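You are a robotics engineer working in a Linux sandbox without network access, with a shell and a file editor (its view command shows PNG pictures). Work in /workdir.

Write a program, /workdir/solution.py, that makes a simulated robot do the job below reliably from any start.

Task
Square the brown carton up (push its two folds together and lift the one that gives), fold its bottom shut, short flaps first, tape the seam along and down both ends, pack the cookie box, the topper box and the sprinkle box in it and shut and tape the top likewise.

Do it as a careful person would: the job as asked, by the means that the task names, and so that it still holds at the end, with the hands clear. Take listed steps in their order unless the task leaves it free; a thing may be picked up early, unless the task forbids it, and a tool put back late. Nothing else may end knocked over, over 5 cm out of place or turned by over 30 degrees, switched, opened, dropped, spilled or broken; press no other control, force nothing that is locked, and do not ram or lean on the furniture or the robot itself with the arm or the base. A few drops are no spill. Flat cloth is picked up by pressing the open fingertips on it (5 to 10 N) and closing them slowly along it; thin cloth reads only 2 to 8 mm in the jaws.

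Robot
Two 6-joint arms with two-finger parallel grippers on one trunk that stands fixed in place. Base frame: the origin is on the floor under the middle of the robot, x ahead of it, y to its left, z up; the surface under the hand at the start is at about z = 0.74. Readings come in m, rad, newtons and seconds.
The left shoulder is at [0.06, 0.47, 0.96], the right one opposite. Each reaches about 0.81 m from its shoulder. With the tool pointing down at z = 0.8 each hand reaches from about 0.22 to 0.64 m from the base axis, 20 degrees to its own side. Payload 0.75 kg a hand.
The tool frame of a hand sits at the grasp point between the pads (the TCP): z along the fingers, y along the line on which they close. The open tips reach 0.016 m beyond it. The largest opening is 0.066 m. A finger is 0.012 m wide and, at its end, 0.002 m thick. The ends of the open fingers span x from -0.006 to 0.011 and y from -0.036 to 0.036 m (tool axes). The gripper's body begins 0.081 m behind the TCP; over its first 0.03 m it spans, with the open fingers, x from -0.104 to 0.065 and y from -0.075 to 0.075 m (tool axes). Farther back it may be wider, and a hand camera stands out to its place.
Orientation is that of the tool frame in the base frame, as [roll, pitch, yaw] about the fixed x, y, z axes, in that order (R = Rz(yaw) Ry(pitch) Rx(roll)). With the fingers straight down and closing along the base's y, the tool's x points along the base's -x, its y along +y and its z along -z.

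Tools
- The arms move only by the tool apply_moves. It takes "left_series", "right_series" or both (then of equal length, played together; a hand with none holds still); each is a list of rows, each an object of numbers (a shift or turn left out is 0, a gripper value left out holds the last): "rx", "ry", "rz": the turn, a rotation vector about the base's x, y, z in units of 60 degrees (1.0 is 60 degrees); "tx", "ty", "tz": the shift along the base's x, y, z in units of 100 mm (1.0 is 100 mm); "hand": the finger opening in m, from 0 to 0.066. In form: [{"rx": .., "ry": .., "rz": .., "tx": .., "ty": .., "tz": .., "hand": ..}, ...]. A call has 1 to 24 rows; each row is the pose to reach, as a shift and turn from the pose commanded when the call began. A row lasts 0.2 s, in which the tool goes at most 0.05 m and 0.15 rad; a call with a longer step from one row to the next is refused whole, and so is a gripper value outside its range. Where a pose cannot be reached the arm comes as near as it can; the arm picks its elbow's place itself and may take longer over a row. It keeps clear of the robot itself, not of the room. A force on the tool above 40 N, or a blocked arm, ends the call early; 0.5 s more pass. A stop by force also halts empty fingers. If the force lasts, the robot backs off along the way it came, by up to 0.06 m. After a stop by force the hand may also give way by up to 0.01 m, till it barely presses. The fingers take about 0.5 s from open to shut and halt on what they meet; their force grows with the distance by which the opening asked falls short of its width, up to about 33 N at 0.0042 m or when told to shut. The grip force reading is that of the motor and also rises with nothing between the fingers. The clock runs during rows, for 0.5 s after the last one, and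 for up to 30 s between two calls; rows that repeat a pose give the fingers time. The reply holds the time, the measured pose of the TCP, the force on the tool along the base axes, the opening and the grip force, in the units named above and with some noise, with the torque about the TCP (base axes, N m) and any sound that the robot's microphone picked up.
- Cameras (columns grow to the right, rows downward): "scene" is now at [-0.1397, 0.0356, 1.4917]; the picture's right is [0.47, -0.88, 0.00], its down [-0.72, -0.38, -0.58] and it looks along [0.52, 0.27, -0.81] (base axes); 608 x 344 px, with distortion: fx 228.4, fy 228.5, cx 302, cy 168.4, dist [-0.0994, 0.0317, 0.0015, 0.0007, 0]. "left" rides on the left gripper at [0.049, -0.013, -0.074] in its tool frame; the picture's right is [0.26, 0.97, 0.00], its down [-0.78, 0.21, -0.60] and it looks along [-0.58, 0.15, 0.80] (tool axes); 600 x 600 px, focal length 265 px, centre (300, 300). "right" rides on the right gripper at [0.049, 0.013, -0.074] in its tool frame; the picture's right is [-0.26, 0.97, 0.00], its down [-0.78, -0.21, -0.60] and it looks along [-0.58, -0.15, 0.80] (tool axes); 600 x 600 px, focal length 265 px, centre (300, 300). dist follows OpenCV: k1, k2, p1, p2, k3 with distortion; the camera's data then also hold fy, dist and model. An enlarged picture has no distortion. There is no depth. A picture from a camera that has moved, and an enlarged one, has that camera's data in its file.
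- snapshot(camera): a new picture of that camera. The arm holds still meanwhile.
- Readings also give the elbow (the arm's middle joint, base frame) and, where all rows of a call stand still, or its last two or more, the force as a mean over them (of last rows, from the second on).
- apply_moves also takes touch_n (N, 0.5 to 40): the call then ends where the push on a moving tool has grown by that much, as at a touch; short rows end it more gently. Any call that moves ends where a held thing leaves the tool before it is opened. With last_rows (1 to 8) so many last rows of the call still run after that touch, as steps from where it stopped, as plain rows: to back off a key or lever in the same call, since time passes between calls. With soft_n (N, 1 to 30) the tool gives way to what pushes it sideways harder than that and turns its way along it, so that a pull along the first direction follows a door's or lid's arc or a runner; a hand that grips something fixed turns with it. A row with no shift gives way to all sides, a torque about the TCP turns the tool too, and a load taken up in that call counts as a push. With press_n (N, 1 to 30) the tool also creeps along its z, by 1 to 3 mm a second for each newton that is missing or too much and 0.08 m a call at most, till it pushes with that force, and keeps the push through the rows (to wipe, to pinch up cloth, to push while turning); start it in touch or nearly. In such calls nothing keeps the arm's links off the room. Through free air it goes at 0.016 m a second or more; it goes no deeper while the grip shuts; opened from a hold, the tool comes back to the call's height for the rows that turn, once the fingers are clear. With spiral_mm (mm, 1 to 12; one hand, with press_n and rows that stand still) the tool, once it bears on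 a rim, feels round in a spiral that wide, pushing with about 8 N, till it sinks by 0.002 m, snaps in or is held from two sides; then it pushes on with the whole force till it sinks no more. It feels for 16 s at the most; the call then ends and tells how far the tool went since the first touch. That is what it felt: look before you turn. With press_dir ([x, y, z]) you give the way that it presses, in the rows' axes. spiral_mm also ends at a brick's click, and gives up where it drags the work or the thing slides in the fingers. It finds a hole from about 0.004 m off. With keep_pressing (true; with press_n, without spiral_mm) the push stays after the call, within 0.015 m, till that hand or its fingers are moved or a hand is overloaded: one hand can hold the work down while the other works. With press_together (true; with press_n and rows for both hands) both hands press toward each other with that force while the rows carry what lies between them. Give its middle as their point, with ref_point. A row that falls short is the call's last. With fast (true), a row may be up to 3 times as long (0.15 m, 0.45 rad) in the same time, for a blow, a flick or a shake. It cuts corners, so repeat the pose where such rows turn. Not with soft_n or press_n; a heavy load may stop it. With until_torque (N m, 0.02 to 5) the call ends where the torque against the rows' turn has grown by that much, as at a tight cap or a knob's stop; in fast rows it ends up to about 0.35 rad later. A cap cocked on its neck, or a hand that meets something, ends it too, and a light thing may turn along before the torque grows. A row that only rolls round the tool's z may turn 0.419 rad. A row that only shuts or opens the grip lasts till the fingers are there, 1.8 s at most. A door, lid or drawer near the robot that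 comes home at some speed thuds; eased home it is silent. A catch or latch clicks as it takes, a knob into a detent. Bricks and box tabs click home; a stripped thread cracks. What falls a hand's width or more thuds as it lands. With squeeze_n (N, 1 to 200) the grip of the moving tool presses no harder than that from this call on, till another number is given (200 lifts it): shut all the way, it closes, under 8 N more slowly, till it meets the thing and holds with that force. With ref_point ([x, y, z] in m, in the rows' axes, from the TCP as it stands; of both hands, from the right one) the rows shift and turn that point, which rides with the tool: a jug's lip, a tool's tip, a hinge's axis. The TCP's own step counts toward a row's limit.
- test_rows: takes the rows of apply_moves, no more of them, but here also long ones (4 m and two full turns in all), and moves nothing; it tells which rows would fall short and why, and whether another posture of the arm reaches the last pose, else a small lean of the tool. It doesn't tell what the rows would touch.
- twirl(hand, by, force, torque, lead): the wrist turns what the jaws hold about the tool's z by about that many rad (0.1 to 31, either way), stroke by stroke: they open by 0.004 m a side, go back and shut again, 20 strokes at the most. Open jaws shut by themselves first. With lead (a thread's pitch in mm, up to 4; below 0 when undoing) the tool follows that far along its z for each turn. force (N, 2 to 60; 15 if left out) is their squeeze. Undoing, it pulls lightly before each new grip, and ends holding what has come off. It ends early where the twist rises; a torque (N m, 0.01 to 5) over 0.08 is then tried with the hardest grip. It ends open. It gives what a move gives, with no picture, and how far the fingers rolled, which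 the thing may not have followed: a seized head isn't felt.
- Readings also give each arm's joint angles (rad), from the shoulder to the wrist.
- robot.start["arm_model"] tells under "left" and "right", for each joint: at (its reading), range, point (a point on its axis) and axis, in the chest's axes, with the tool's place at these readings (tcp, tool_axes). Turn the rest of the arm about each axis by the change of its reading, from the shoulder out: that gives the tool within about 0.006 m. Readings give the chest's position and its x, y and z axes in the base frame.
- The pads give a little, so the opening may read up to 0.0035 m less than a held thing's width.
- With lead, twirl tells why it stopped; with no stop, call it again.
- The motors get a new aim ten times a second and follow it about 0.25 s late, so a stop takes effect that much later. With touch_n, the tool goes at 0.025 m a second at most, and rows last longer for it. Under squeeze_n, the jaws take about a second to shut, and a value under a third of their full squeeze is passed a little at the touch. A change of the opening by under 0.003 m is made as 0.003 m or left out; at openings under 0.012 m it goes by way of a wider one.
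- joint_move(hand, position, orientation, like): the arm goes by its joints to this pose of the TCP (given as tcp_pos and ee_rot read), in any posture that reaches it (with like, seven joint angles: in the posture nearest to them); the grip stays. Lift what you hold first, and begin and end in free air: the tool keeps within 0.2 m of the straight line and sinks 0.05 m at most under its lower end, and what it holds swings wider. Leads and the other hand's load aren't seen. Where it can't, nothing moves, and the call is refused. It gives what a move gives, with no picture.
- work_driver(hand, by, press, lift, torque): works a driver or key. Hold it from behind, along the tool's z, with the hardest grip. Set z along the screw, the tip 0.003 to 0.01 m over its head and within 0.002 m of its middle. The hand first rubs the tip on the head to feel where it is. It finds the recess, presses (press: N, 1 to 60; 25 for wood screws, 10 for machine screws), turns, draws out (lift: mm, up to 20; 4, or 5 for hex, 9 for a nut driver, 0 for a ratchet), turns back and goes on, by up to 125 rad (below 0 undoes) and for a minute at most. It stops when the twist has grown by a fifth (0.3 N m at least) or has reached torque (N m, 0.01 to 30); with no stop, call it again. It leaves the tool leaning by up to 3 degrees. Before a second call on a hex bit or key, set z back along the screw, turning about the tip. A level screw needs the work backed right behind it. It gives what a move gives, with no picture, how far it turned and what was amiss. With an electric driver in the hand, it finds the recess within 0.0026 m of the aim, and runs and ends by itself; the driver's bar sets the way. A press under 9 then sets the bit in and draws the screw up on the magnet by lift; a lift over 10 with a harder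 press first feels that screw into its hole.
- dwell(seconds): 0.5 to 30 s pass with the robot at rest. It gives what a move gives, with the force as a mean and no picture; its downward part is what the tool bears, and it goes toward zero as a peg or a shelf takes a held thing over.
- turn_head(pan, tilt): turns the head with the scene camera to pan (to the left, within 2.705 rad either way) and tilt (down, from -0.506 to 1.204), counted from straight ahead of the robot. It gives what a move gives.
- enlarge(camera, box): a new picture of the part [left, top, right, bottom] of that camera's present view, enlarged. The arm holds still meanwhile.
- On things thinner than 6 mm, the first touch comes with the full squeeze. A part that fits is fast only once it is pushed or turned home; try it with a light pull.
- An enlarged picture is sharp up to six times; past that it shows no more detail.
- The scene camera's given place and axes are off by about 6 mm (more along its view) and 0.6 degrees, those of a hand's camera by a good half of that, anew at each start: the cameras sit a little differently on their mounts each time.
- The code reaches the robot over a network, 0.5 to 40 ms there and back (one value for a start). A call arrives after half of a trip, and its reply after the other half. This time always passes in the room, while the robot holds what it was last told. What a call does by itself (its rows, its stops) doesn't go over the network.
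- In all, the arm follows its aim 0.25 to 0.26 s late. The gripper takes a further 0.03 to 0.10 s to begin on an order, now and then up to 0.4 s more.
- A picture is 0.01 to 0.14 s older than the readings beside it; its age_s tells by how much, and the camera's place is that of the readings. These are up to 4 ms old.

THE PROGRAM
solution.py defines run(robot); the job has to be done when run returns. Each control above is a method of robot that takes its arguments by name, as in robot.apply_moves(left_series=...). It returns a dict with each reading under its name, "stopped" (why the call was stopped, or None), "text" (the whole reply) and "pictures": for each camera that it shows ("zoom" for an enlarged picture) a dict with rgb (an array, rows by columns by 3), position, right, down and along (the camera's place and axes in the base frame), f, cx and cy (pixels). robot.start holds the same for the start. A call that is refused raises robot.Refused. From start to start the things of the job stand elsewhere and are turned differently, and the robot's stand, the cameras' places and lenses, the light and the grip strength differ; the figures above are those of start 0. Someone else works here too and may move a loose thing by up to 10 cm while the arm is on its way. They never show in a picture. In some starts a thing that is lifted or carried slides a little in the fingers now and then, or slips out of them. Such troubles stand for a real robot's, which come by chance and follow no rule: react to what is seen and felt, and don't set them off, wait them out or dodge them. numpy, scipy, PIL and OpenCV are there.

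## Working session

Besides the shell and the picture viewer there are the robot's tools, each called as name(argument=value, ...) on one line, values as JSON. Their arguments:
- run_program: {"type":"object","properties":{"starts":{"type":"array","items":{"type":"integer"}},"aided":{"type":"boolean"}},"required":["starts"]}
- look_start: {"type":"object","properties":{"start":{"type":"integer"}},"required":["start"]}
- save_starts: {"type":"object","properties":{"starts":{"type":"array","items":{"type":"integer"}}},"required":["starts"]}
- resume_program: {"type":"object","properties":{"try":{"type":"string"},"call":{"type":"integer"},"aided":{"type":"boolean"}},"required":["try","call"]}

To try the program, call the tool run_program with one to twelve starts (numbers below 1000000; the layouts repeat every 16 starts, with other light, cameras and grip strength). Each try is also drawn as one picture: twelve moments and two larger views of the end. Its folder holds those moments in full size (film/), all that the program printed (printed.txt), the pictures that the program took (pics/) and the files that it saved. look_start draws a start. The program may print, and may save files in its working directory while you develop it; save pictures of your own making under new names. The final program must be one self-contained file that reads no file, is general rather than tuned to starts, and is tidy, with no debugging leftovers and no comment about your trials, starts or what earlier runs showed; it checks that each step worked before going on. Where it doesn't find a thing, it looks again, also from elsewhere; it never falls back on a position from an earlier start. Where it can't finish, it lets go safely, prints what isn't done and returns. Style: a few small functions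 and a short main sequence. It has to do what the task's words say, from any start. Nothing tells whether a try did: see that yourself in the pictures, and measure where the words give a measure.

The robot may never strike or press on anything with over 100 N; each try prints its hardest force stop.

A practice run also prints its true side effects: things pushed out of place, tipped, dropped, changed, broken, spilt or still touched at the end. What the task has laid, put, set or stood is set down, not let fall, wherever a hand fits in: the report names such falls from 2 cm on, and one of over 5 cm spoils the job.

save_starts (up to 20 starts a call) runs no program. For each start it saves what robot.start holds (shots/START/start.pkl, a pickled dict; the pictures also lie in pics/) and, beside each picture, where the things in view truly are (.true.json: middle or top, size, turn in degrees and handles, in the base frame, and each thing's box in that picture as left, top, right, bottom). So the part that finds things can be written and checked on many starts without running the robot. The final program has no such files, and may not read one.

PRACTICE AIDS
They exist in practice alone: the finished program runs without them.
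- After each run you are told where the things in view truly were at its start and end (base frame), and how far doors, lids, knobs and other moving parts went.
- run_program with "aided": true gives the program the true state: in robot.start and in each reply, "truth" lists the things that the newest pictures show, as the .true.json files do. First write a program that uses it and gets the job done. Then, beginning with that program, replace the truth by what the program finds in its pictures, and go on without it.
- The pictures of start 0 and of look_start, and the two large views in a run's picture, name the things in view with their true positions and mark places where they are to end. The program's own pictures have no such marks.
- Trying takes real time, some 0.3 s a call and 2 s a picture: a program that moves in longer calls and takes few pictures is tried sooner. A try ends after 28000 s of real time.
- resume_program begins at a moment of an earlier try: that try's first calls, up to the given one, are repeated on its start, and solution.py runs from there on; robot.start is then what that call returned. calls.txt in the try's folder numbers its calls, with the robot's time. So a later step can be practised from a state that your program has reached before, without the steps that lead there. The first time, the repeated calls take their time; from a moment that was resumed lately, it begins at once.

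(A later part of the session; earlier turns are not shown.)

```bash
cd /workdir; cat src/e_tape.py src/g_main.py
```

```text
# ---------------------------------------------------------------- taping

def holding_gun(point, yaw, pitch, roll=90, push=0 * Z, weight=GUN_WEIGHT):
    """The way of the right hand that puts the gun's roller on a point."""
    G = rot(Z, yaw) @ rot(Y, pitch) @ rot(X, roll)
    reach = G @ (ROLLER - GUN_GRIP.p)
    load = wrench(push, reach) + wrench(weight * Z, G @ (GUN_MIDDLE - GUN_GRIP.p))
    return Way(point - reach, G @ GUN_GRIP.R, None, load)


def roller_at(way):
    return way.p + way.R @ GUN_GRIP.R.T @ (ROLLER - GUN_GRIP.p)


def rearing(gun):
    """Ways that stand the lying gun up on its nose, so that its weight does not twist it in the fingers."""
    ways = []
    for pitch, roll, share in ((0, 7, 0), (12, 15, 0.15), (24, 35, 0.5), (32, 65, 1)):
        yaw = gun.yaw + share * wrap(-15 - gun.yaw)
        axle = rot(Z, yaw) @ rot(Y, pitch) @ rot(X, roll) @ Z
        rise = ROLLER_RADIUS * np.hypot(*axle[:2]) - 0.002 - GUN_HEIGHT
        ways.append(holding_gun(gun.at(*ROLLER + rise * Z) + GUN_HEIGHT * axle, yaw, pitch, roll, weight=1.5 * (pitch > 0)))
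    return ways


def hanging(carton, lean):
    """The gun in the air beside the carton, on its way there and back."""
    return holding_gun(vec(*carton.at(0.13, -0.17)[:2], carton.c[2] + 0.11), carton.yaw, 90 - lean)


def push_gun_over(b, gun):
    """Tip the gun from its edge to the left, where it lands on its proper side, or to the right if there is no room."""
    side = 1 if clearance(gun.at(ROLL[0], 0.11)[:2], obstacles(b, 'gun')) > 0.01 else -1
    points = [gun.at(ROLL[0], side * y, z) for y, z in ((-0.05, 0.16), (-0.05, 0.06), (0.04, 0.06), (0.03, 0.18))]
    b.go('right', *[tip(point, reaching('right', point), 0) for point in points], speed=0.1)


def lay_gun_home(b, gun):
    """Lift the gun by the end of its handle, held so loosely that it hangs; turn it, and lay it down in its place."""
    def laying(ahead, height, lean):
        return Way(b.gun_home.at(*HANDLE_END + vec(ahead, 0, height)), b.gun_home.R @ rot(Y, -lean) @ DOWN)

    end = handle_end(gun)
    twist = np.clip(wrap(gun.yaw + 180 * gun.lie - heading(end - SHOULDER['right'])), -170, 170)
    grasp = Way(end, reaching('right', end) @ rot(Z, -twist))
    above = within_reach('right', Way(end + 0.3 * Z, outward('right', end)))
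    b.go('right', above, moved(grasp, 0.1 * Z, 0.055))
    b.go('right', grasp, speed=0.08)
    b.grip('right', 0, 12)
    note(b, 'end gripped')
    if b.arm['right'].gap() > 0.015:
        b.go('right', above._replace(R=above.R @ rot(Z, -twist)), above, laying(0.2, 0.3, 30), speed=0.12)
        note(b, 'hung')
        b.go('right', *[laying(0.2 - 0.278 * sin(a), 0.278 * cos(a) + 0.025 * sin(a) - GUN_HEIGHT, 30 - a / 2) for a in (0, 15, 30, 46)],
             laying(0, 0, 0), speed=0.08, touching=True)
        note(b, 'laid')
    b.grip('right', 0.05)
    b.lift(0.12, 'right')


def handle_end(gun):
    return gun.at(*HANDLE_END * (1, 1 - 2 * gun.lie, 1))


def tidy_gun(b):
    """See that the gun lies on its side in its place; bring it there if it has fallen or was moved."""
    for _ in range(6):
        gun = find(b, 'gun')
        hub = gun.at(ROLL[0], 0, 0.025)
        if gun.lie == ON_ITS_SIDE and gun.near(b.gun_home, 0.045, 20):
            return gun
        if gun.lie == ON_ITS_EDGE:
            push_gun_over(b, gun)
        elif radius('right', handle_end(gun)) < np.clip(radius('right', hub), 0.58, 0.7):
            lay_gun_home(b, gun)
        else:
            drag(b, {'right': np.linspace(hub, hub + 0.14 * unit((b.gun_home.c - hub) * (1, 1, 0)), 4)}, 5)
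        b.park('right')
    raise Trouble('the gun does not come to lie in its place')


def fetch_gun(b, carton):
    for _ in range(4):
        ways = rearing(tidy_gun(b))
        b.grip('right', 0.05)
        b.jump('right', moved(ways[0], 0.12 * Z), wrist_up=True)
        b.go('right', moved(ways[0], 0.06 * Z))
        if close_look(b, 'right', 'gun'):
            b.go('right', ways[0], speed=0.08)
            b.go('right', ways[0]._replace(gap=0), hold=3, touching=True)
            note(b, 'gun gripped')
            if 0.017 < b.arm['right'].gap() < 0.031:
                b.put_down = lambda: (b.lift(0.1, 'right'), return_gun(b, carton)), 'right'
                b.go('right', *ways[1:], speed=0.12, touching=True)
                note(b, 'reared')
                b.go('right', ways[-1]._replace(p=ways[-1].p + 0.08 * Z), hanging(carton, 10))
                return
            b.grip('right', 0.05)
        b.lift(0.08, 'right')
        b.park('right')
    raise Trouble('the handle of the gun does not come between the fingers')


def return_gun(b, carton):
    ways = rearing(b.gun_home)[::-1]
    b.go('right', hanging(carton, 30), *[ways[0]._replace(p=ways[0].p + up * Z) for up in (0.1, 0.03)])
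    b.put_down = None
    b.go('right', *ways, speed=0.08, touching=True)
    b.grip('right', 0.05)
    b.lift(0.12, 'right')
    b.park('right')


class Roller:
    """Steers the gun's roller in the plane of the seam, by stops (x, z, lean of the gun)."""

    def __init__(self, b):
        self.b, self.stop, self.askew = b, None, 0
        self.shift, self.aside = np.zeros(3), 0         # the aim less the true place; how far it leads sideways
        self.go((OUTSIDE - 0.02, ABOVE + 0.05, 0), speed=0.15)

    def go(self, *stops, push=0 * Z, speed=0.1):
        ways, carton = [], self.b.at['carton']
        for stop in np.array(stops, float):
            last = stop if self.stop is None else self.stop
            for x, z, lean in np.linspace(last, stop, 2 + int(abs(stop[2] - last[2]) / 12))[1:]:
                ways.append(holding_gun(carton.at(*vec(x, self.aside, z) + self.shift), carton.yaw + self.askew, 90 - lean,
                                        push=carton.R @ push))
            self.stop = stop
        self.b.braced('right', *ways, share=0.55, speed=speed)

    def lag(self):
        arm = self.b.arm['right']
        return (roller_at(arm.want) - roller_at(arm.pose())) @ self.b.at['carton'].R

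    def settle(self, push, least=-1.0):
        """Move the aim to where the roller is along the push, so that only the push bears on it. Tells how far."""
        ahead = max(least, -self.lag() @ unit(push))
        self.shift += ahead * unit(push)
        return ahead

    def feel(self, push, gap):
        """Creep along the push till the carton answers it, which should be after the gap. The arm is slow to start."""
        self.shift -= gap * unit(push)
        self.stop[:2] += gap * unit(push)[::2]
        for step in range(16):
            self.shift += 0.003 * unit(push)
            self.go(self.stop, push=push, speed=0.05)
            if self.settle(push, -1 if step > 1 else 0) < -0.0005:
                return
        raise Trouble('the roller does not meet the carton')

    def touch_top(self, x, y, lean):
        """Learn where the roller truly is: its height by touching the flaps, the rest by sight. Tells its turn off the seam."""
        self.aside = y
        self.go((x, ABOVE + 0.02, lean))
        self.feel(-2.5 * Z, 0.02)
        now = self.b.arm['right'].pose()
        found, G = find_roller(self.b, self.b.at['carton'].at(x, y, ABOVE), now.R @ GUN_GRIP.R.T)
        note(self.b, 'felt top', self)
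        self.shift[:2], self.aside = ((roller_at(now) - found) @ self.b.at['carton'].R)[:2], 0
        self.go((x, ABOVE + 0.015, lean))
        return np.degrees(G[:, 2] @ self.b.at['carton'].R[:, 0])

    def bear(self, stop, push):
        """Go to a stop under a push, and tell how far the roller sank along it. Count the tape that was heard coming off."""
        self.go(stop, push=push, speed=0.04)
        self.b.rips += 'rip' in self.b.heard
        note(self.b, 'bear', self)
        self.aside = np.clip(self.lag()[1], -0.008, 0.008)
        return self.settle(push)

    def press(self, stop, push):
        """Bear on the carton with the push, till the roller sinks no farther."""
        if not any(self.bear(stop, push) < 0.005 for _ in range(4)):
            raise Trouble('the roller finds nothing to bear on')

    def roll(self, *stops, push):
        if any(abs(self.bear(stop, push)) > 0.02 or np.linalg.norm(self.lag()) > 0.025 for stop in stops):
            raise Trouble('the roller does not run along the carton')


OUTSIDE, ABOVE, LEG = END + ROLLER_RADIUS, LID + ROLLER_RADIUS, 0.002      # the roller's x at a wall, its z on top and lowest
FAR_LEAN, NEAR_LEAN, FAR_PUSH, TOP_PUSH, NEAR_PUSH = -52, 80, -7.5 * X, -8 * Z, 6.5 * X


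def tape_far_end(roller):
    """Roll up the far wall and on over its edge."""
    rips = roller.b.rips
    roller.touch_top(0.085, -0.045, -35)
    roller.go((OUTSIDE + 0.02, ABOVE + 0.015, -40), (OUTSIDE + 0.02, LEG, FAR_LEAN))
    roller.feel(-3 * X, 0.02)
    roller.press((OUTSIDE, LEG, FAR_LEAN), FAR_PUSH)
    roller.roll((OUTSIDE, 0.03, FAR_LEAN), push=FAR_PUSH)
    roller.go((OUTSIDE - 0.006, ABOVE + 0.04, FAR_LEAN + 3), push=FAR_PUSH, speed=0.03)
    note(roller.b, 'far top', roller)
    roller.go((END - 0.012, ABOVE + 0.045, FAR_LEAN + 10))
    roller.b.rips = rips        # only tape on the seam holds the flaps


def tape_along(roller):
    """Roll along the seam towards the robot; the left hand lets go once enough tape was heard coming off."""
    b = roller.b
    for _ in range(3):
        roller.touch_top(0.085, 0, 0)
        roller.press((0.085, ABOVE, 0), TOP_PUSH)
        roller.go((END + 0.006, ABOVE, 0), push=TOP_PUSH, speed=0.03)
        note(b, 'far edge', roller)
        roller.go((END + 0.006, ABOVE + 0.015, 0), (0.09, ABOVE + 0.015, 0), (0.09, ABOVE + 0.003, 0))
        roller.press((0.09, ABOVE, 0), TOP_PUSH)
        roller.roll(*[(x, ABOVE, 0) for x in (0.06, 0.03, -0.003)], push=TOP_PUSH)
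        if b.rips >= 3:
            break
        roller.go((0, ABOVE + 0.02, 0))
    else:
        raise Trouble('the tape does not stick')
    release(b, b.at['carton'])
    roller.roll(*[(x, ABOVE, 8) for x in (-0.03, -0.06, -0.09)], push=TOP_PUSH)
    roller.go((-END - 0.014, ABOVE, 8), push=TOP_PUSH, speed=0.03)
    note(b, 'near top', roller)
    roller.go((-END - 0.012, ABOVE + 0.02, 8), (-END, ABOVE + 0.02, 40))


def steady(carton, up=0.0, push=0 * Z):
    """The left fingertips on the far half of the taped flaps, clear of the gun at the near wall."""
    point = carton.at(0.03, 0.025, LID + up)
    return tip(point, rot(Z, heading(point - SHOULDER['left']) - 25) @ rot(Y, -55) @ DOWN, 0, push)


def tape_near_end(roller):
    """Press the tape on just below the near edge, and roll it down the wall."""
    b, carton, middle = roller.b, roller.b.at['carton'], (-OUTSIDE, 0.028, NEAR_LEAN)
    low_lean = np.interp(carton.c[2], (ON_BOTTOM, ON_FLAPS), (74, NEAR_LEAN))     # keeps the wrist off the robot's base
    release(b, carton)
    roller.askew = 4        # the push twists the gun to the right in the fingers
    roller.askew += np.clip(4 - roller.touch_top(-0.09, 0, NEAR_LEAN), -5, 5)
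    roller.shift[1] += 0.006
    roller.go((-OUTSIDE - 0.02, ABOVE + 0.015, NEAR_LEAN), middle - 0.02 * X)
    b.go('left', steady(carton, 0.06), steady(carton, 0.015))
    b.go('left', steady(carton, 0, -13 * Z), speed=0.06, touching=True)
    roller.feel(3 * X, 0.02)
    roller.press(middle, NEAR_PUSH)
    roller.go((-OUTSIDE, 0.056, NEAR_LEAN), push=NEAR_PUSH, speed=0.03)
    note(b, 'near edge', roller)
    roller.go((-OUTSIDE - 0.016, 0.056, NEAR_LEAN), (-OUTSIDE - 0.016, 0.026, NEAR_LEAN), middle - 0.004 * X)
    roller.press(middle, NEAR_PUSH)
    roller.roll((-OUTSIDE, LEG + 0.002, low_lean), push=NEAR_PUSH)
    cut_tape(roller, low_lean)


def cut_tape(roller, lean):
    """Tip the blade towards the near wall, and push it on till the tape is heard to part."""
    roller.go((-OUTSIDE - 0.012, LEG + 0.003, lean - 5), (-OUTSIDE - 0.025, LEG + 0.008, 32))
    for x in np.arange(-OUTSIDE - 0.012, -OUTSIDE + 0.025, 0.006):
        roller.go((x, LEG + 0.008, 32), push=3 * X, speed=0.05)
        note(roller.b, 'cut', roller)
        if 'snap' in roller.b.heard or roller.lag()[0] > 0.012:
            break
    roller.go((-OUTSIDE - 0.035, LEG + 0.008, 32), (-OUTSIDE - 0.035, ABOVE + 0.05, 32))


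TAPING = {'far end': tape_far_end, 'seam': tape_along, 'near end': tape_near_end}


def bare_parts(b, state):
    """Look at the seam and at both ends, and name the parts that lack tape."""
    carton = find_carton(b, state).spot
    above = scene_view(b, carton.c + 0.03 * Z, 0.13)
    b.go('right', within_reach('right', Way(carton.at(0.19, -0.105, LID + 0.04), rot(Z, carton.yaw + 125) @ DOWN, OPEN)))
    behind = hand_view(b, 'right')
    b.park('right')
    legs, seam = np.linspace(0.016, 0.037, 4)[:, None] * Z, np.linspace(-0.103, 0.103, 24)[:, None] * X
    lanes = ((behind, legs + END * X), (above, seam + LID * Z), (above, legs - END * X))
    return [part for part, (view, lane) in zip(TAPING, lanes) if not shows_tape(view, carton, lane)]


def tape_parts(b, carton):
    if b.bare != ['near end']:
        hold_shut(b, carton)
    fetch_gun(b, carton)
    roller = Roller(b)
    while b.bare:
        TAPING[b.bare[0]](roller)
        del b.bare[0]
    return_gun(b, carton)


def seal(b, state):
    """Tape the seam and both ends, look whether the tape is on, and go over what is still bare."""
    for _ in range(4):
        if b.bare:
            tape_parts(b, find_carton(b, state).spot)
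        release(b, b.at['carton'])
        b.lift(0.08, 'left')
        b.park('left')
        b.bare = bare_parts(b, state)
        if not b.bare:
            return
    print('Not done: the tape does not look whole on the', ' and the '.join(b.bare))


# ---------------------------------------------------------------- the job

def let_go(b):
    """Put down what is still carried, open the fingers and take the hands away, but for one that holds the flaps shut."""
    if b.put_down and any(b.arm[hand].gap() > 0.001 for hand in b.put_down[1:]):
        b.put_down[0]()
    b.put_down = None
    hands = ['right'] if b.holding else list(SIDE)
    for hand in hands:
        if b.arm[hand].gap() > 0.001:
            b.grip(hand, min(OPEN, b.arm[hand].gap() + 0.014))
    for height, hand in product((0.05, 0.2), hands):
        b.lift(np.clip(1.0 - b.arm[hand].want.p[2], 0, height), hand)
    b.park(*hands)


def attempt(b, step, *arguments):
    """Try a step till it works, and tell whether it did."""
    for b.tries in range(5):
        try:
            if b.tries:
                let_go(b)
            step(b, *arguments)
            return True
        except (Trouble, b.robot.Refused) as trouble:
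            print('Trouble:', trouble)
            note(b, 'trouble')
    return False


JOB = (
    ('find the things', survey),
    ('square the carton up', open_carton),
    ('stand it bottom up', turn_carton, stand_on_flaps, 'tube', 'open'),
    ('fold the short bottom flaps', tuck_bottom_flaps),
    ('fold the long bottom flaps', shut_bottom),
    ('tape the bottom', seal, 'bottom shut'),
    ('put the gun down', tidy_gun),
    ('lay the carton on its end', turn_carton, lay_on_end, 'bottom shut', 'on end'),
    ('stand it on its bottom', turn_carton, stand_on_bottom, 'on end', 'upright'),
    ('spread the long top flaps', splay_long_flaps),
    *[(f'pack the {name}', pack, name) for name in BOXES],
    ('fold the top flaps', shut_top),
    ('slide the carton out', slide_shut),
    ('tape the top', seal, 'top shut'),
    ('put the gun back', tidy_gun),
)


def run(robot):
    b = Bench(robot)
    for number, (_, *step) in enumerate(JOB):
        if not attempt(b, *step):
            b.holding = False
            attempt(b, let_go)
            print('Not done:', '; '.join(what for what, *_ in JOB[number:]))
            return
    print('The carton is packed and taped.')
```

```bash
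cd /workdir; cat src/f_top.py; cat dev/sol_drop.py; cat dev/sol_main.py; cat dev/build.py
```

```text
# ---------------------------------------------------------------- turning over and packing

def lay_on_end(b, carton):
    """Lift the carton between two fingertips near one end, so that it swings round, and lower it on the other end."""
    def finger(hand, along, height, angle, squeeze=0.0, gap=0.0):
        side = SIDE[hand]
        R = rot(X, side * 12) @ rot(Y, angle + 180 * (side < 0)) @ rot(X, -side * 90)
        point = carton.at(along, side * (HALF_WIDTH + 0.002 + gap), TABLE + height - carton.c[2])
        return tip(point, carton.R @ R @ DOWN, 0, carton.R @ vec(0, -side * squeeze, 0))

    def play(*stops, **how):
        b.both(lambda hand: [finger(hand, *stop) for stop in stops], **how)

    for hand in SIDE:
        b.jump(hand, finger(hand, -0.06, 0.19, 0, gap=0.06), wrist_up=hand == 'right')
    play((-0.06, 0.12, 0, 0, 0.03))
    play((-0.06, 0.12, 0), (-0.06, 0.12, 0, 11), speed=0.05, touching=True)
    note(b, 'squeezed')
    play((-0.04, 0.19, 25, 11), (0.0, 0.25, 55, 11), speed=0.1, touching=True)
    note(b, 'lifted')
    play((0.03, 0.25, 100, 11), speed=0.1, touching=True)
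    note(b, 'rolled')
    play((0.04, 0.2, 92, 11), (0.04, 0.173, 90, 11), (0.04, 0.165, 90, 5), speed=0.06, touching=True)
    note(b, 'lowered')
    play((0.04, 0.165, 90, 0, 0.03), (0.04, 0.27, 70, 0, 0.09))
    b.park()
    b.at['carton'] = Spot(vec(*carton.at(0.04, 0)[:2], ON_END), carton.yaw)


def stand_on_bottom(b, carton):
    """Take the carton, which lies on its end, by a long flap and stand it on its taped bottom."""
    goal = packing_place(b)
    swing = ((0.1, ON_END + 0.02, 5), (0.5, ON_END + 0.035, 35), (0.9, ON_END, 65), (1, ON_BOTTOM + 0.02, 90))
    tip_up(b, carton, {'right': vec(-0.105, -HALF_WIDTH, 0)}, swing, goal)
    b.at['carton'] = goal


def splay_long_flaps(b):
    """Bend both long flaps outwards, so that a hand gets down into the carton. The left one is pinched, which steadies it."""
    sight = bring(b, 'upright', packing_place(b), 0.025 + 0.02 * b.tries, 7 + 5 * b.tries)
    carton, start = sight.spot, sight.flaps[0] if sight.flaps[0] < -12 else 0

    def finger(angle, rho=0.055, off=-0.007, effort=0.0):
        return tip(on_flap(carton, -Y, angle, rho, off), leaning(carton, -Y, 10 - angle / 8) @ rot(Z, 90), 0,
                   effort * crease_push(carton, -Y, angle, rho))

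    def pinched(angle):
        return pinching(carton, 'left', min(start, angle * 0.85), push=crease_push(carton, Y, angle, 0.058))

    pinch(b, 'left', pinched(0))
    b.go('right', Way(finger(0, 0.13, 0.05).p, carton.R @ DOWN, 0), finger(0, 0.105, -0.02))
    b.go('right', finger(0, 0.055, -0.02), speed=0.1)
    note(b, 'inside')
    angles = (0, -10, -20, -35, -50, -65, -80, -95)
    b.move({'left': [pinched(angle) for angle in angles], 'right': [finger(angle, effort=1) for angle in angles]},
           speed=0.07, hold=15, touching=True)
    note(b, 'splayed')
    b.move({'left': [pinching(carton, 'left', angle) for angle in (-65, -50)], 'right': [finger(-65), finger(-45, 0.06, -0.02)]},
           speed=0.1, touching=True)
    unpinch(b, 'left')
    b.go('right', finger(-35, 0.13, -0.02))
    b.lift(0.08, 'left')
    b.park()
    b.splay = 45
    if max(find_carton(b, 'upright').flaps) > -28:
        raise Trouble('a long flap does not stay out')


# For each box: its place along the carton, what it stands on, and how the hand leans to keep off the near flap.
FLOOR = -0.042
SLOTS = {'cookie box': (-0.048, 0, 15), 'topper box': (0.02, 0, 0), 'sprinkle box': (-0.042, 0.038, 12)}
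GRIP_DEPTH = 0.003


def pick_up(b, name):
    def grasping(box):
        R = reaching(hand, box.c) @ rot(Z, -wrap(box.yaw - heading(box.c - SHOULDER[hand]), 180))
        return Way(box.c + Z * (BOXES[name][2] / 2 - GRIP_DEPTH), R, OPEN)

    hand = nearer_hand(b.at[name].c)
    b.go(hand, *[moved(grasping(b.at[name]), up * Z) for up in (0.13, 0.05)])
    if not (box := close_look(b, hand, name)):
        raise Trouble(f'the {name} is no longer where it was')
    grasp = grasping(box)
    R = grasp.R
    b.go(hand, moved(grasp, -0.03 * R[:, 2]))
    b.go(hand, moved(grasp, -0.011 * R[:, 2]), speed=0.05, touching=True)
    note(b, 'astride')
    if b.arm[hand].lag()[2] < -0.005:
        raise Trouble(f'a finger meets the top of the {name}')
    b.go(hand, grasp, speed=0.05, touching=True)
    b.grip(hand, 0, 15)
    note(b, 'gripped')
    if abs(b.arm[hand].gap() - BOXES[name][1] + 0.001) > 0.005:
        raise Trouble(f'the {name} is not between the fingers')
    b.put_down = lambda: (b.lift(0.1, hand), b.go(hand, *[moved(grasp, up * Z, 0) for up in (0.2, 0.02, 0.001)], touching=True)), hand
    b.go(hand, moved(b.arm[hand].want, 0.06 * Z), Way(box.c + 0.21 * Z - 0.08 * unit(box.c - SHOULDER[hand]) * vec(1, 1, 0),
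                                                      outward(hand, box.c)))
    return hand


def over_carton(b, hand, x, y, z, lean=0, gap=None):
    carton = b.at['carton']
    return Way(carton.at(x, SIDE[hand] * y, z), carton.R @ rot(Y, lean) @ rot(Z, -90 * SIDE[hand]) @ DOWN, gap)


def put_in(b, hand, name):
    (along, base, lean), (_, width, height) = SLOTS[name], BOXES[name]

    def over(x, y, bottom, lean=0):
        way = over_carton(b, hand, x, y, bottom + height / 2, lean)
        return moved(way, -way.R[:, 2] * (height / 2 - GRIP_DEPTH))

    b.go(hand, over(0, 0.2, 0.125), over(0, 0.08, 0.125), over(0, 0.012, 0.075))
    note(b, 'over')
    rest = FLOOR + base + width / 2 * sin(lean)
    b.go(hand, over(along / 3, 0, 0.06), over(along / 2, 0, rest + 0.035, lean / 2), over(along, 0, rest + 0.012, lean), speed=0.1)
    b.put_down = None
    b.go(hand, over(along, 0, rest - 0.001, lean), speed=0.04, touching=True)
    note(b, 'set down')
    b.grip(hand, min(OPEN, width + 0.012))
    b.go(hand, over(along + 0.03 * sin(lean), 0, rest + 0.03, lean), speed=0.12)


def is_packed(b, hand, name):
    """Look into the carton with a hand that is in it or parked."""
    if b.arm[hand].want.p[2] > 1:
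        b.go(hand, over_carton(b, hand, 0, 0.09, 0.16, gap=OPEN))
    b.go(hand, over_carton(b, hand, 0, 0.02, 0.11), speed=0.12)
    packed = seen_inside(b, hand, name)
    b.go(hand, over_carton(b, hand, 0, 0.09, 0.16))
    b.park(hand)
    return packed


def pack(b, name):
    find_carton(b, 'upright')
    if not (b.tries and is_packed(b, 'left', name)):
        find(b, name)
        make_room(b, [name], [(b.at['carton'], PACKING_ROOM)], PICKING_REACH)
        hand = pick_up(b, name)
        put_in(b, hand, name)
        if not is_packed(b, hand, name):
            raise Trouble(f'the {name} is not seen in the carton')
    del b.at[name]


def shut_top(b):
    """Fold the short flaps; the far one is bent far in so that it stays, the near one is held till a long flap covers it."""
    carton = find_carton(b, 'upright').spot

    def finger(hand, angle, rho, lean, off=0.008, effort=0.0):
        out = -SIDE[hand] * X
        sideways = np.interp(angle, (20, 80), (40, 25)) if hand == 'right' else -25
        R = carton.R @ rot(Y, -SIDE[hand] * lean) @ rot(X, sideways) @ DOWN
        return tip(on_flap(carton, out, angle, rho, off, 0.025), R, 0, effort * crease_push(carton, out, angle, rho))

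    b.both(lambda hand: [finger(hand, 0, 0.105, 2, 0.03), finger(hand, 0, 0.05, 10, 0.026)])
    b.both(lambda hand: [finger(hand, angle, 0.05, 12, 0.008 - angle / 25000, 1) for angle in (0, 10, 20, 35, 50, 65, 80, 95)],
           speed=0.07, touching=True)
    note(b, 'short shut')
    b.go('left', b.arm['left'].want._replace(load=wrench(-8 * Z, 0 * Z)), touching=True)
    b.braced('right', finger('right', 115, 0.043, 8, 0.005, 1), finger('right', 138, 0.038, 5, 0.007, 1),
             finger('right', 160, 0.034, 4, 0.008, 1.3), speed=0.06)
    b.call('dwell', seconds=8)
    note(b, 'far tucked')
    b.expect_near(0.025, 'a short flap does not go down')
    b.braced('right', finger('right', 130, 0.035, 5), finger('right', 90, 0.045, 5, 0.02), finger('right', 90, 0.05, 0, 0.09))
    note(b, 'far free')
    fold_long_flap(b, carton, 'right', HOLD_AT + 0.04, -60)
    b.go('left', moved(b.arm['left'].want, 0.02 * Z), moved(b.arm['left'].want, carton.R @ vec(0, 0.04, 0.1)))
    fold_long_flap(b, carton, 'left', HOLD_AT, -60)
    take_over(b, carton)


def slide_shut(b):
    """Slide the carton, its flaps held shut, to where the gun gets down both ends although it stands low."""
    goal = Spot(vec(0.498, max(-0.045, b.gun_home.c[1] + 0.21), ON_BOTTOM), -44)
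    for _ in range(4):
        carton = find_carton(b, 'top shut').spot
        if carton.near(goal, 0.009, 3):
            return
        hold_shut(b, carton)
        held = {'left': b.arm['left'].want, 'right': on_long_flap(carton, 'right', 0.07, push=-8 * Z)}

        def sliding(hand, share, effort=0.45):
            way, spot = held[hand], carton.toward(goal, share)
            local = (way.p - carton.c) @ carton.R
            pull = effort * (2 - way.load[2]) * unit(goal.at(*local) - way.p)
            return Way(spot.at(*local), spot.R @ carton.R.T @ way.R, way.gap, way.load + wrench(pull, 0 * Z))

        b.go('right', moved(held['right'], carton.R @ vec(0, -0.04, 0.08)), moved(held['right'], 0.015 * Z))
        b.go('right', held['right'], speed=0.06, touching=True)
        b.both(lambda hand: [sliding(hand, share) for share in (0, 0.25, 0.5, 0.75, 1)] + [sliding(hand, 1, 0)],
               speed=0.06, touching=True)
        note(b, 'slid')
        b.go('right', moved(b.arm['right'].want, 0.015 * Z), moved(b.arm['right'].want, goal.R @ vec(0, -0.04, 0.08)))
        b.park('right')
    raise Trouble('the carton does not slide to where it is taped')
import sys; sys.path.insert(0,'/workdir/dev')
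import wrap,numpy as np
def run(robot):
    m=wrap.build('abcdefg'); wrap.hook(m); G=wrap.G; n=wrap.startno(); rng=np.random.default_rng(n)
    def tell(b,tag):
        b.call('snapshot',camera='scene'); t=G.now.get('red tape gun')
        print('**',G.n,tag,t and (t['centre'],t['yaw'],t.get('tilt')),'home',b.gun_home.c[:2],round(b.gun_home.yaw))
    def tidy(b):
        ok=m.attempt(b,m.tidy_gun); tell(b,'tidied %s'%ok)
        if not ok: raise m.Trouble('x')
    def drop(b):
        carton=m.work_place(b); m.fetch_gun(b,carton); ways=m.rearing(b.gun_home)[::-1]
        line=[m.hanging(carton,30)]+[ways[0]._replace(p=ways[0].p+up*m.Z) for up in (.1,.03)]
        u=rng.uniform(.75,2); k=int(u); w=m.between(line[k],line[min(2,k+1)],u-k); e=m.between(line[k],line[min(2,k+1)],min(1,u-k+.2))
        b.go('right',*line[:k+1],w._replace(gap=.05),touching=True); b.put_down=None; b.call('dwell',seconds=2); b.lift(.05,'right'); b.park('right'); tell(b,'dropped %.2f'%u)
    def flip(b):
        g=m.find(b,'gun'); g.lie=1; h=m.handle_end; m.handle_end=lambda g:g.at(*m.HANDLE_END); m.lay_gun_home(b,g); m.handle_end=h; b.park('right'); tell(b,'flipped')
    steps=[('survey',m.survey)]+([('flip',flip),('tidy',tidy)] if n%2 else [])
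    for k in range(3): steps+=[('drop%d'%k,drop),('tidy%d'%k,tidy)]
    wrap.play(robot,m,steps+[('end',None)],'end')
import sys; sys.path.insert(0,'/workdir/dev')
import wrap
STOP='end'
NAMES='survey open stand tuck shut tape gun flip upright splay cookie topper sprinkle shut2 slide tape2 gun2'.split()
def run(robot):
    m=wrap.build('abcdefg'); wrap.hook(m)
    def att(f,*a):
        def g(b):
            if not m.attempt(b,f,*a): b.holding=False; m.attempt(b,m.let_go); raise m.Trouble('gave up')
        return g
    wrap.play(robot,m,[(n,att(*s[1:])) for n,s in zip(NAMES,m.JOB)]+[('end',None)],STOP)
"""writes the final self-contained file"""
import glob,re,sys,ast
src=''.join(open(f).read() for f in sorted(glob.glob('/workdir/src/*.py')))
out=[l for l in src.split('\n') if not re.match(r'\s*(note|seen)\(',l)]
s='\n'.join(out)
s=re.sub(r'JOINT_RANGE = .*\n.*\n','',s)
ast.parse(s)
open(sys.argv[1] if len(sys.argv)>1 else '/workdir/solution.py','w').write(s); print(len(s.split('\n')),'lines')
```

```bash
cd /workdir; for s in 39 40 43 45; do echo == $s; grep -E '^\*\*|Trouble|gun|\?\?' runs/067_start$s/log.txt | cut -c1-220 | head -50; done; cat dev/wrap.py
```

```text
== 39
 see[17] gun [278 -102]250E q1.00 err[-161 272]-137.0
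 see[22] gun [274 -85]-123 q0.00 err[-157 289]-150.4
 see[22] gun [416 -159]-36B q1.00 err[-64 158]-63.3
  ?? 29 right wrist 0.585 [ 0.284 -0.036  0.993]
** 34 flipped ([0.545, -0.271, 0.769], 27.0, 0) home [ 0.278 -0.102] -110
 see[35] gun [385 -139]-71 q0.00 err[-83 190]-97.9
 see[35] gun [294 -110]249E q1.00 err[-150 258]-137.9
 see[39] gun [294 -89]-121 q0.00 err[-141 276]-148.3
 see[39] gun [293 -109]251E q1.00 err[-152 259]-135.6
 see[43] gun [313 -109]-109 q0.00 err[-134 249]-135.6
 see[43] gun [409 -180]363B q1.00 err[-80 143]-24.2
  ?? 51 right wrist 0.585 [ 0.284 -0.036  0.993]
 see[56] gun [413 -198]-11 q0.10 err[-84 125]-37.5
 see[56] gun [314 -123]248E q1.00 err[-139 237]-138.8
 see[60] gun [317 -83]-120 q0.00 err[-118 271]-147.2
 see[60] gun [311 -122]253E q1.00 err[-141 239]-134.4
 see[64] gun [331 -122]-107 q0.00 err[-123 230]-134.4
 see[64] gun [312 -123]250E q1.00 err[-140 237]-136.5
Trouble: the gun does not come to lie in its place
 see[73] gun [312 -107]-120 q0.00 err[-133 252]-147.0
 see[73] gun [313 -123]-110E q1.00 err[-139 237]-137.5
 see[77] gun [307 -114]-120 q0.00 err[-140 248]-146.7
 see[77] gun [313 -122]-110E q1.00 err[-139 238]-137.4
 see[81] gun [324 -115]-107 q0.00 err[-126 240]-134.3
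 see[81] gun [312 -123]251E q1.00 err[-140 238]-136.3
 see[85] gun [309 -113]-119 q0.00 err[-139 248]-146.2
 see[85] gun [312 -123]-107E q1.00 err[-141 238]-134.0
 see[89] gun [332 -123]-107 q0.00 err[-123 229]-134.0
 see[89] gun [311 -122]255E q1.00 err[-141 238]-132.3
 see[93] gun [331 -122]-105 q0.00 err[-123 229]-132.3
 see[93] gun [315 -123]249E q1.00 err[-138 236]-138.4
Trouble: the gun does not come to lie in its place
 see[102] gun [311 -102]-122 q0.00 err[-132 257]-148.6
 see[102] gun [313 -123]250E q1.00 err[-140 237]-136.9
 see[106] gun [321 -113]-113 q0.00 err[-128 242]-140.0
 see[106] gun [313 -123]250E q1.00 err[-139 237]-137.3
 see[110] gun [342 -15]-131 q0.01 err[-64 320]-158.0
 see[110] gun [311 -123]252E q1.00 err[-141 238]-135.2
 see[114] gun [331 -103]-108 q0.00 err[-114 247]-135.2
 see[114] gun [311 -123]253E q1.00 err[-141 238]-134.1
 see[118] gun [333 -130]-104 q0.00 err[-125 222]-130.6
 see[118] gun [312 -123]250E q1.00 err[-140 237]-136.5
 see[122] gun [319 -70]-120 q0.00 err[-110 282]-147.1
 see[122] gun [313 -123]-110E q1.00 err[-139 237]-137.5
Trouble: the gun does not come to lie in its place
 see[131] gun [307 -111]-120 q0.00 err[-139 250]-146.7
 see[131] gun [314 -123]-111E q1.00 err[-139 237]-137.5
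 see[135] gun [348 -99]-138 q0.00 err[-98 243]-165.1
 see[135] gun [315 -123]-111E q1.00 err[-138 236]-137.8
 see[139] gun [325 -121]-110 q0.00 err[-129 233]-137.4
== 40
 see[17] gun [448 -319]10 q0.88 err[-4 3]-0.1
[28 38s] gun gripped: Bw178 c=[423 66 748] y-0 t90 r[1 0 0]w22 
** 35 dropped 1.66 ([0.489, -0.291, 0.769], -25.0, 0) home [ 0.448 -0.319] 10
 see[36] gun [489 -293]-25 q0.95 err[1 -2]0.0
 see[91] gun [483 -353]-9 q0.91 err[-2 0]-0.5
Trouble: the gun does not come to lie in its place
 see[108] gun [451 -321]9 q0.94 err[-2 1]-0.7
** 109 tidied True ([0.453, -0.322, 0.769], 10.0, 0) home [ 0.448 -0.319] 10
[116 216s] gun gripped: Bw178 c=[423 66 748] y-0 t90 r[1 0 1]w22 
** 123 dropped 1.62 ([0.537, -0.324, 0.769], -1.0, 0) home [ 0.448 -0.319] 10
 see[124] gun [535 -323]-2 q0.91 err[-2 1]-0.6
Trouble: the gun does not come to lie in its place
 see[190] gun [549 -318]6 q0.40 err[87 -2]-2.3
** 191 tidied True ([0.463, -0.328, 0.769], 8.0, 0) home [ 0.448 -0.319] 10
[198 381s] gun gripped: Bw178 c=[423 66 748] y-0 t90 r[0 0 1]w23 
** 205 dropped 1.93 ([0.489, -0.291, 0.769], -23.0, 0) home [ 0.448 -0.319] 10
 see[206] gun [487 -293]-23 q0.94 err[-1 -2]0.2
 see[217] gun [451 -322]8 q0.94 err[-3 2]-0.9
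** 218 tidied True ([0.454, -0.323, 0.769], 9.0, 0) home [ 0.448 -0.319] 10
== 43
 see[17] gun [445 -320]9 q0.89 err[-7 3]-0.9
FAILED flip Trouble('stopped in row 7 (right hand): the force on the tool passed its limit at 55 N (the readings are from after the stop); the commanded pose is now the measured one') ['flip:17', 'lay_gun_home:1242', 'go
== 45
 see[17] gun [418 -209]-1 q0.90 err[6 -1]-0.7
FAILED flip Trouble('stopped in row 7 (right hand): the force on the tool passed its limit at 49 N (the readings are from after the stop); the commanded pose is now the measured one') ['flip:17', 'lay_gun_home:1242', 'go
"""dev wrapper: builds the program from src/, with truth stubs, checkpoints and logs"""
import os,re,glob,pickle,time,types,sys,json,traceback
import numpy as np
np.set_printoptions(precision=3,suppress=True,linewidth=170)
def build(parts):
    m=types.ModuleType('main'); sys.modules['main']=m
    src=''.join(open(f).read() for f in sorted(glob.glob('/workdir/src/*.py')) if os.path.basename(f)[0] in parts)
    open('main_used.py','w').write(src); exec(compile(src,'main_used.py','exec'),m.__dict__); return m
def startno(): return int(re.search(r'start(\d+)',os.getcwd()).group(1))
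G=types.SimpleNamespace(L={},pic='zoom',n=0,truth={},t0=time.time(),last=None,k=0,cam=None)
def T(): return G.truth
def hook(m):
    orig=m.Bench.call
    def call(b,tool,**k):
        class R:
            def __getattr__(s,name):
                def f(**kk):
                    r=getattr(real,name)(**kk); G.n+=1; G.last=r if 'clock' in r else G.last
                    if 'truth' in r:
                        G.now={t['name'].replace('brown carton','c'):t for t in r['truth']}; G.truth.update(G.now)
                    odd={a:v for a,v in r.items() if not a.startswith(('left_','right_','chest','head')) and a not in('truth','pictures','stopped','text','clock') and 'allow a turn' not in a and 'stop' not in a}
                    if odd.get('heard') in('rip',): odd.pop('heard')
                    if (odd or r['stopped']) and name not in('enlarge','snapshot'): print('  !!',G.n,str(r['stopped'])[:120],str(odd)[:260])
                    if name in('enlarge','snapshot'):
                        G.pic,pic=list(r['pictures'].items())[0]
                        pickle.dump(dict(pic=pic,truth=G.now if 'truth' in r else {},tag=G.tag,read={a:v for a,v in G.last.items() if a.startswith(('left_','right_'))},args=kk,mount={k:v.copy() for k,v in b.mount.items()},off={h:a.offset.copy() for h,a in b.arm.items()},at={n:(x.c,x.yaw) for n,x in b.at.items()}),open(f'see/{G.n:03d}_{G.tag}_{G.pic[0]}.pkl','wb'))
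                    return r
                return f
        real=b.robot; b.robot=R()
        try: return orig(b,tool,**k)
        finally: b.robot=real
    lead=m.Arm.lead
    def lead2(a,way,q=None):
        r=lead(a,way,q); q=a.q; w=np.linalg.norm(way.p-m.WRIST*way.R[:,2]-m.SHOULDER[a.hand]); ey=.47-.3059*np.sin(q[1]+.1974)*np.sin(q[0])
        bad='elbow %.3f'%ey if a.hand=='left' and ey>.53 else 'wrist %.3f'%w if w>.585 else 'limit %s'%q if min((q-m.JOINT_RANGE[:,0]).min(),(m.JOINT_RANGE[:,1]-q).min())<.02 else 'sing %s'%q if abs(q[4])<.2 else None
        if bad and G.warn!=(G.n,a.hand): G.warn=G.n,a.hand; print('  ??',G.n+1,a.hand,bad,way.p)
        return r
    m.Arm.lead=lead2; G.warn=0
    m.Bench.call=call; G.tag='x'; G.now={}
    m.note=lambda b,tag,*a: note(m,b,tag,*a); m.seen=lambda b,*a: seen(m,b,*a)
def cframe():
    """centre and axes (right->left wall, front->back, bottom->top)"""
    from scipy.spatial.transform import Rotation as Rot
    A=np.array; mm=[];t=[]; N=G.now; th=90
    for k in('left','right','back'):
        if f'c {k} wall' in N: th=N[f'c {k} wall']['now']; th=180-th if k=='back' else th
    d=A([-np.cos(np.radians(th)),np.sin(np.radians(th)),0])
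    W={'front':-.0765*d,'back':.0765*d,'left':A([.1115,0,0]),'right':A([-.1115,0,0])}
    for k,p in W.items():
        for e,s in(('bottom',-1),('top',1)):
            f=N.get(f'c {k} {e} flap')
            if f: mm.append(p+A([0,0,s*(.048 if k in('front','back') else .0445)])); t.append(f['pivot'])
        f=N.get(f'c {k} wall')
        if f: mm.append(p); t.append(f['centre'])
    if len(t)<3: return None
    mm=A(mm);t=A(t); r,e=Rot.align_vectors(t-t.mean(0),mm-mm.mean(0))
    return t.mean(0)-r.apply(mm.mean(0)),r.as_matrix(),th
def true_gun(m,b):
    from scipy.spatial.transform import Rotation as Rot
    t=G.truth['red tape gun']; R=b.arm['right'].pose().R; c=np.array(t['centre']); v=c-t['handles'][0]
    return c,Rot.align_vectors([m.unit(v),-R[:,1]],[m.unit(m.vec(.0934,.017,0)),m.Y],weights=[1,1])[0].as_matrix()
def note(m,b,tag,extra=''):
    o=f'[{G.n} {G.last["clock"]:.0f}s] {tag}:'
    o+=' '+' '.join(sorted(k[2].upper()*(k[2:6]=='back')+k[2]*(k[2:6]!='back')+k.split()[2][0]+'%.0f'%t['now'] for k,t in G.now.items() if 'now' in t and abs(t['now'])>.7))
    f=cframe()
    if f: o+=f' c={np.round(f[0]*1000).astype(int)} y{(m.heading(f[1][:,1])+45)%180-135:.0f} t{np.degrees(np.arccos(min(1,abs(f[1][2,2])))):.0f}'
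    for h,a in b.arm.items():
        if abs(a.want.p[1])<.399 or a.want.p[2]<1.03: o+=f' {h[0]}{np.round(a.lag()*1000).astype(int)}w{a.gap()*1000:.0f}'
    if tag in('astride','gripped'):
        for n in m.BOXES:
            for h,a in b.arm.items():
                if n in G.now and np.linalg.norm(a.pose().p-G.now[n]['centre'])<.05: o+=f" {n[:3]}{np.round((G.now[n]['centre']-a.pose().p)@a.pose().R*1000,1)}"
    if tag in('over','set down','upright','far free') and f:
        k=true_carton(m,b.at['carton'])
        for n in m.BOXES:
            if n in G.now: p=(np.array(G.now[n]['centre'])-k.c)@k.R*1000; o+=f' {n[:3]}{np.round(p).astype(int)}' if abs(p[1])<80 else ''
    if hasattr(extra,'stop') and 'red tape gun' not in G.truth: r=extra; extra=''; o=f'[{G.n}] {tag} {np.round(r.stop*(1000,1000,1)).astype(int)} lag{np.round(r.lag()*1000).astype(int)} sh{np.round(r.shift*1000).astype(int)} {b.heard[:9]}'
    if hasattr(extra,'stop'):
        r=extra; c,G_=true_gun(m,b); f=cframe(); r.carton=b.at['carton']; k=true_carton(m,r.carton); p=(c+G_@m.ROLLER-k.c)@k.R*1000; a=b.arm['right']; tq=np.dot(a.reading['right_wrist_torque'],k.R[:,1])
        o=f'[{G.n}] {tag} {np.round(r.stop*(1000,1000,1)).astype(int)} true{np.round(p).astype(int)} cant{np.round(np.degrees(G_[:,2]@k.R)[[0,2]]).astype(int)} lag{np.round(r.lag()*1000).astype(int)} sh{np.round(r.shift*1000).astype(int)}{r.aside*1000:+.0f} Tq{tq:.2f} w{a.gap()*1000:.1f} c{np.round((k.c-r.carton.c)*1000).astype(int)}{k.yaw-r.carton.yaw:.0f} {b.heard[:9]} g{np.round((np.array(G.truth['red tape gun']['handles'][0])-a.pose().p)@a.pose().R*1000).astype(int)}'; extra=''
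    print(re.sub(r'\[ +','[',re.sub(' +',' ',o)),extra)
def true_carton(m,old):
    f=cframe()
    if f is None: return old
    return m.Spot(f[0],old.yaw+m.wrap(m.heading(f[1][:,0])-old.yaw,180))
def zoom(m,b,P,half,tag):
    G.tag=tag
    if G.cam is None: G.cam=b.call('snapshot',camera='scene')['pictures']['scene']
    c=G.cam; d=P-c['position']; z=d@c['along']; x,y=d@c['right']/z,d@c['down']/z; r2=x*x+y*y; g=1+c['dist'][0]*r2+c['dist'][1]*r2*r2
    u,v=c['cx']+c['f']*x*g,c['cy']+c['f']*y*g; h=half*c['f']/z; H,W=c['rgb'].shape[:2]; w=h*W/H
    return b.call('enlarge',camera='scene',box=[int(max(0,u-w)),int(max(0,v-h)),int(min(W,u+w)),int(min(H,v+h))])
def wrist(m,b,h,tag): G.tag=tag; return b.call('snapshot',camera=h)
def true_flat(m):
    i=G.truth['c inside']; a=i['yaw']; c=m.vec(*i['top'])+m.rot(m.Z,a+90)@m.vec(.0415,-.075,0); return m.Spot(m.vec(c[0],c[1],.74),a+90)
def seen(m,b,name,v,q):
    I=lambda x:str(np.round(np.array(x)*1000).astype(int)); t=G.truth; o=None
    if name=='calibration': o='cam%s%s L%s R%s miss%s'%(np.degrees(v[:3]).round(1),I(v[3:6]),np.degrees(v[6:11]).round(1),np.degrees(v[12:17]).round(1),I([np.linalg.norm(x) for x in q]))
    elif name=='tip': o=I(v)
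    elif name=='roll': o='%.1f q%.2f'%(v,q)
    elif name=='tape': o=str(np.round(v*100).astype(int))
    elif name=='inside': o='%.3f'%v
    elif name=='roller':
        o='%s %.0f %.0f q%.2f'%(I(v[:2]),v[2],v[3],q)
        if 'red tape gun' in t: c,G_=true_gun(m,b); o='err%s '%I((np.append(v[:2],0)-c-G_@m.ROLLER)[:2]@b.at['carton'].R[:2,:2])+o[o.index(']')+1:]
    elif name=='carton':
        f=cframe(); o='%s %s %.0f skew%.0f fl%.0f,%.0f q%.2f'%(v.state,I(v.spot.c[:2]),v.spot.yaw,v.skew,*v.flaps,q)
        if f: o+=' err%s%.1f'%(I((v.spot.c-f[0])[:2]),m.wrap(v.spot.yaw-m.heading(f[1][:,0] if v.state!='on end' else f[1][:,1]),90))
    else:
        o='%s%.0f%s q%.2f'%(I(v[:2]),v[2],['','B','E'][v[3]],q)
        if t:
            k=true_flat(m) if name=='flat' else t['red tape gun' if name=='gun' else name]; k=k if name=='flat' else m.Spot(k['centre'],k['yaw'])
            e=m.vec(*v[:2])-k.c[:2]; a=m.wrap(v[2]-k.yaw,360 if name=='gun' else 180); o+=' err%s%.1f'%(I(e@k.R[:2,:2]),a)
            old=G.L.get(name); G.L[name]=k
            if old and old.near(k,.002,1) and G.pic=='zoom' and np.linalg.norm(e)<.01 and abs(a)<5 and q>.75: return
    print(re.sub(r'\[ +','[',re.sub(' +',' ',f'  see[{G.n}] {name[:6]}{"" if G.pic=="zoom" else "@"+G.pic} {o}')))
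    if name=='carton' and G.now: note(m,b,v.state)
def play(robot,m,steps,stop=None):
    os.makedirs('st',exist_ok=True); os.makedirs('see',exist_ok=True); out=sys.stdout; sys.stdout=open('log.txt','w',buffering=1)
    b=m.Bench(robot); G.last=robot.start; first=0
    G.now={t['name'].replace('brown carton','c'):t for t in robot.start.get('truth',[])}; G.truth.update(G.now)
    key=lambda r:(round(r['clock'],1),tuple(np.round(r['left_tcp_pos'],2)),tuple(np.round(r['right_tcp_pos'],2)))
    if robot.start['clock']>0:
        best=None
        for f in sorted(glob.glob(f'/workdir/runs/*_start{startno()}/st/*.ck')):
            if os.getcwd() in f: continue
            d=pickle.load(open(f,'rb'))
            e=abs(d['key'][0]-robot.start['clock'])+20*np.abs(np.subtract(d['key'][1:],key(robot.start)[1:])).sum()
            if best is None or e<=best[0]: best=e,f,d
        e,f,d=best; print('resumed',f[14:],'%.2f'%e)
        b.__dict__.update(d['b']); G.n=d['n']; G.truth={**d['truth'],**G.now}; G.cam=d['cam']
        for a in b.arm.values(): a.reading=robot.start
        first=[s[0] for s in steps].index(d['next']) if d['next'] in [s[0] for s in steps] else 0
    def save(name):
        st={k:v for k,v in b.__dict__.items() if k not in('robot','put_down')}
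        for a in b.arm.values(): a.reading={k:v for k,v in a.reading.items() if k not in('pictures','truth','text')}
        r=st.get('r')
        if r: r.b=None
        pickle.dump(dict(b=st,n=G.n,truth=G.truth,cam=G.cam,next=name,key=key(G.last)),open(f'st/{G.n:03d}_{name}.ck','wb'))
    for name,f in steps[first:]:
        save(name); G.tag=name
        if name==stop: print('stop before',name,'call',G.n); break
        print(f'== {name} call {G.n} t={G.last["clock"]:.0f} rt={time.time()-G.t0:.0f}')
        try: f(b)
        except Exception as e:
            print('FAILED',name,repr(e)[:200],[f'{x.name}:{x.lineno}' for x in traceback.extract_tb(e.__traceback__)][1:5]); note(m,b,'fail')
            try: G.tag='fail'; m.scene_view(b,m.vec(.4,.03,.82),.22)
            except Exception: pass
            break
    sys.stdout=out; L=open('log.txt').read().splitlines(); print('\n'.join([l[:110] for l in L if l.startswith(('FAIL','stop b','Trouble','Not done'))][-6:]),'rt',int(time.time()-G.t0))
    return b
```

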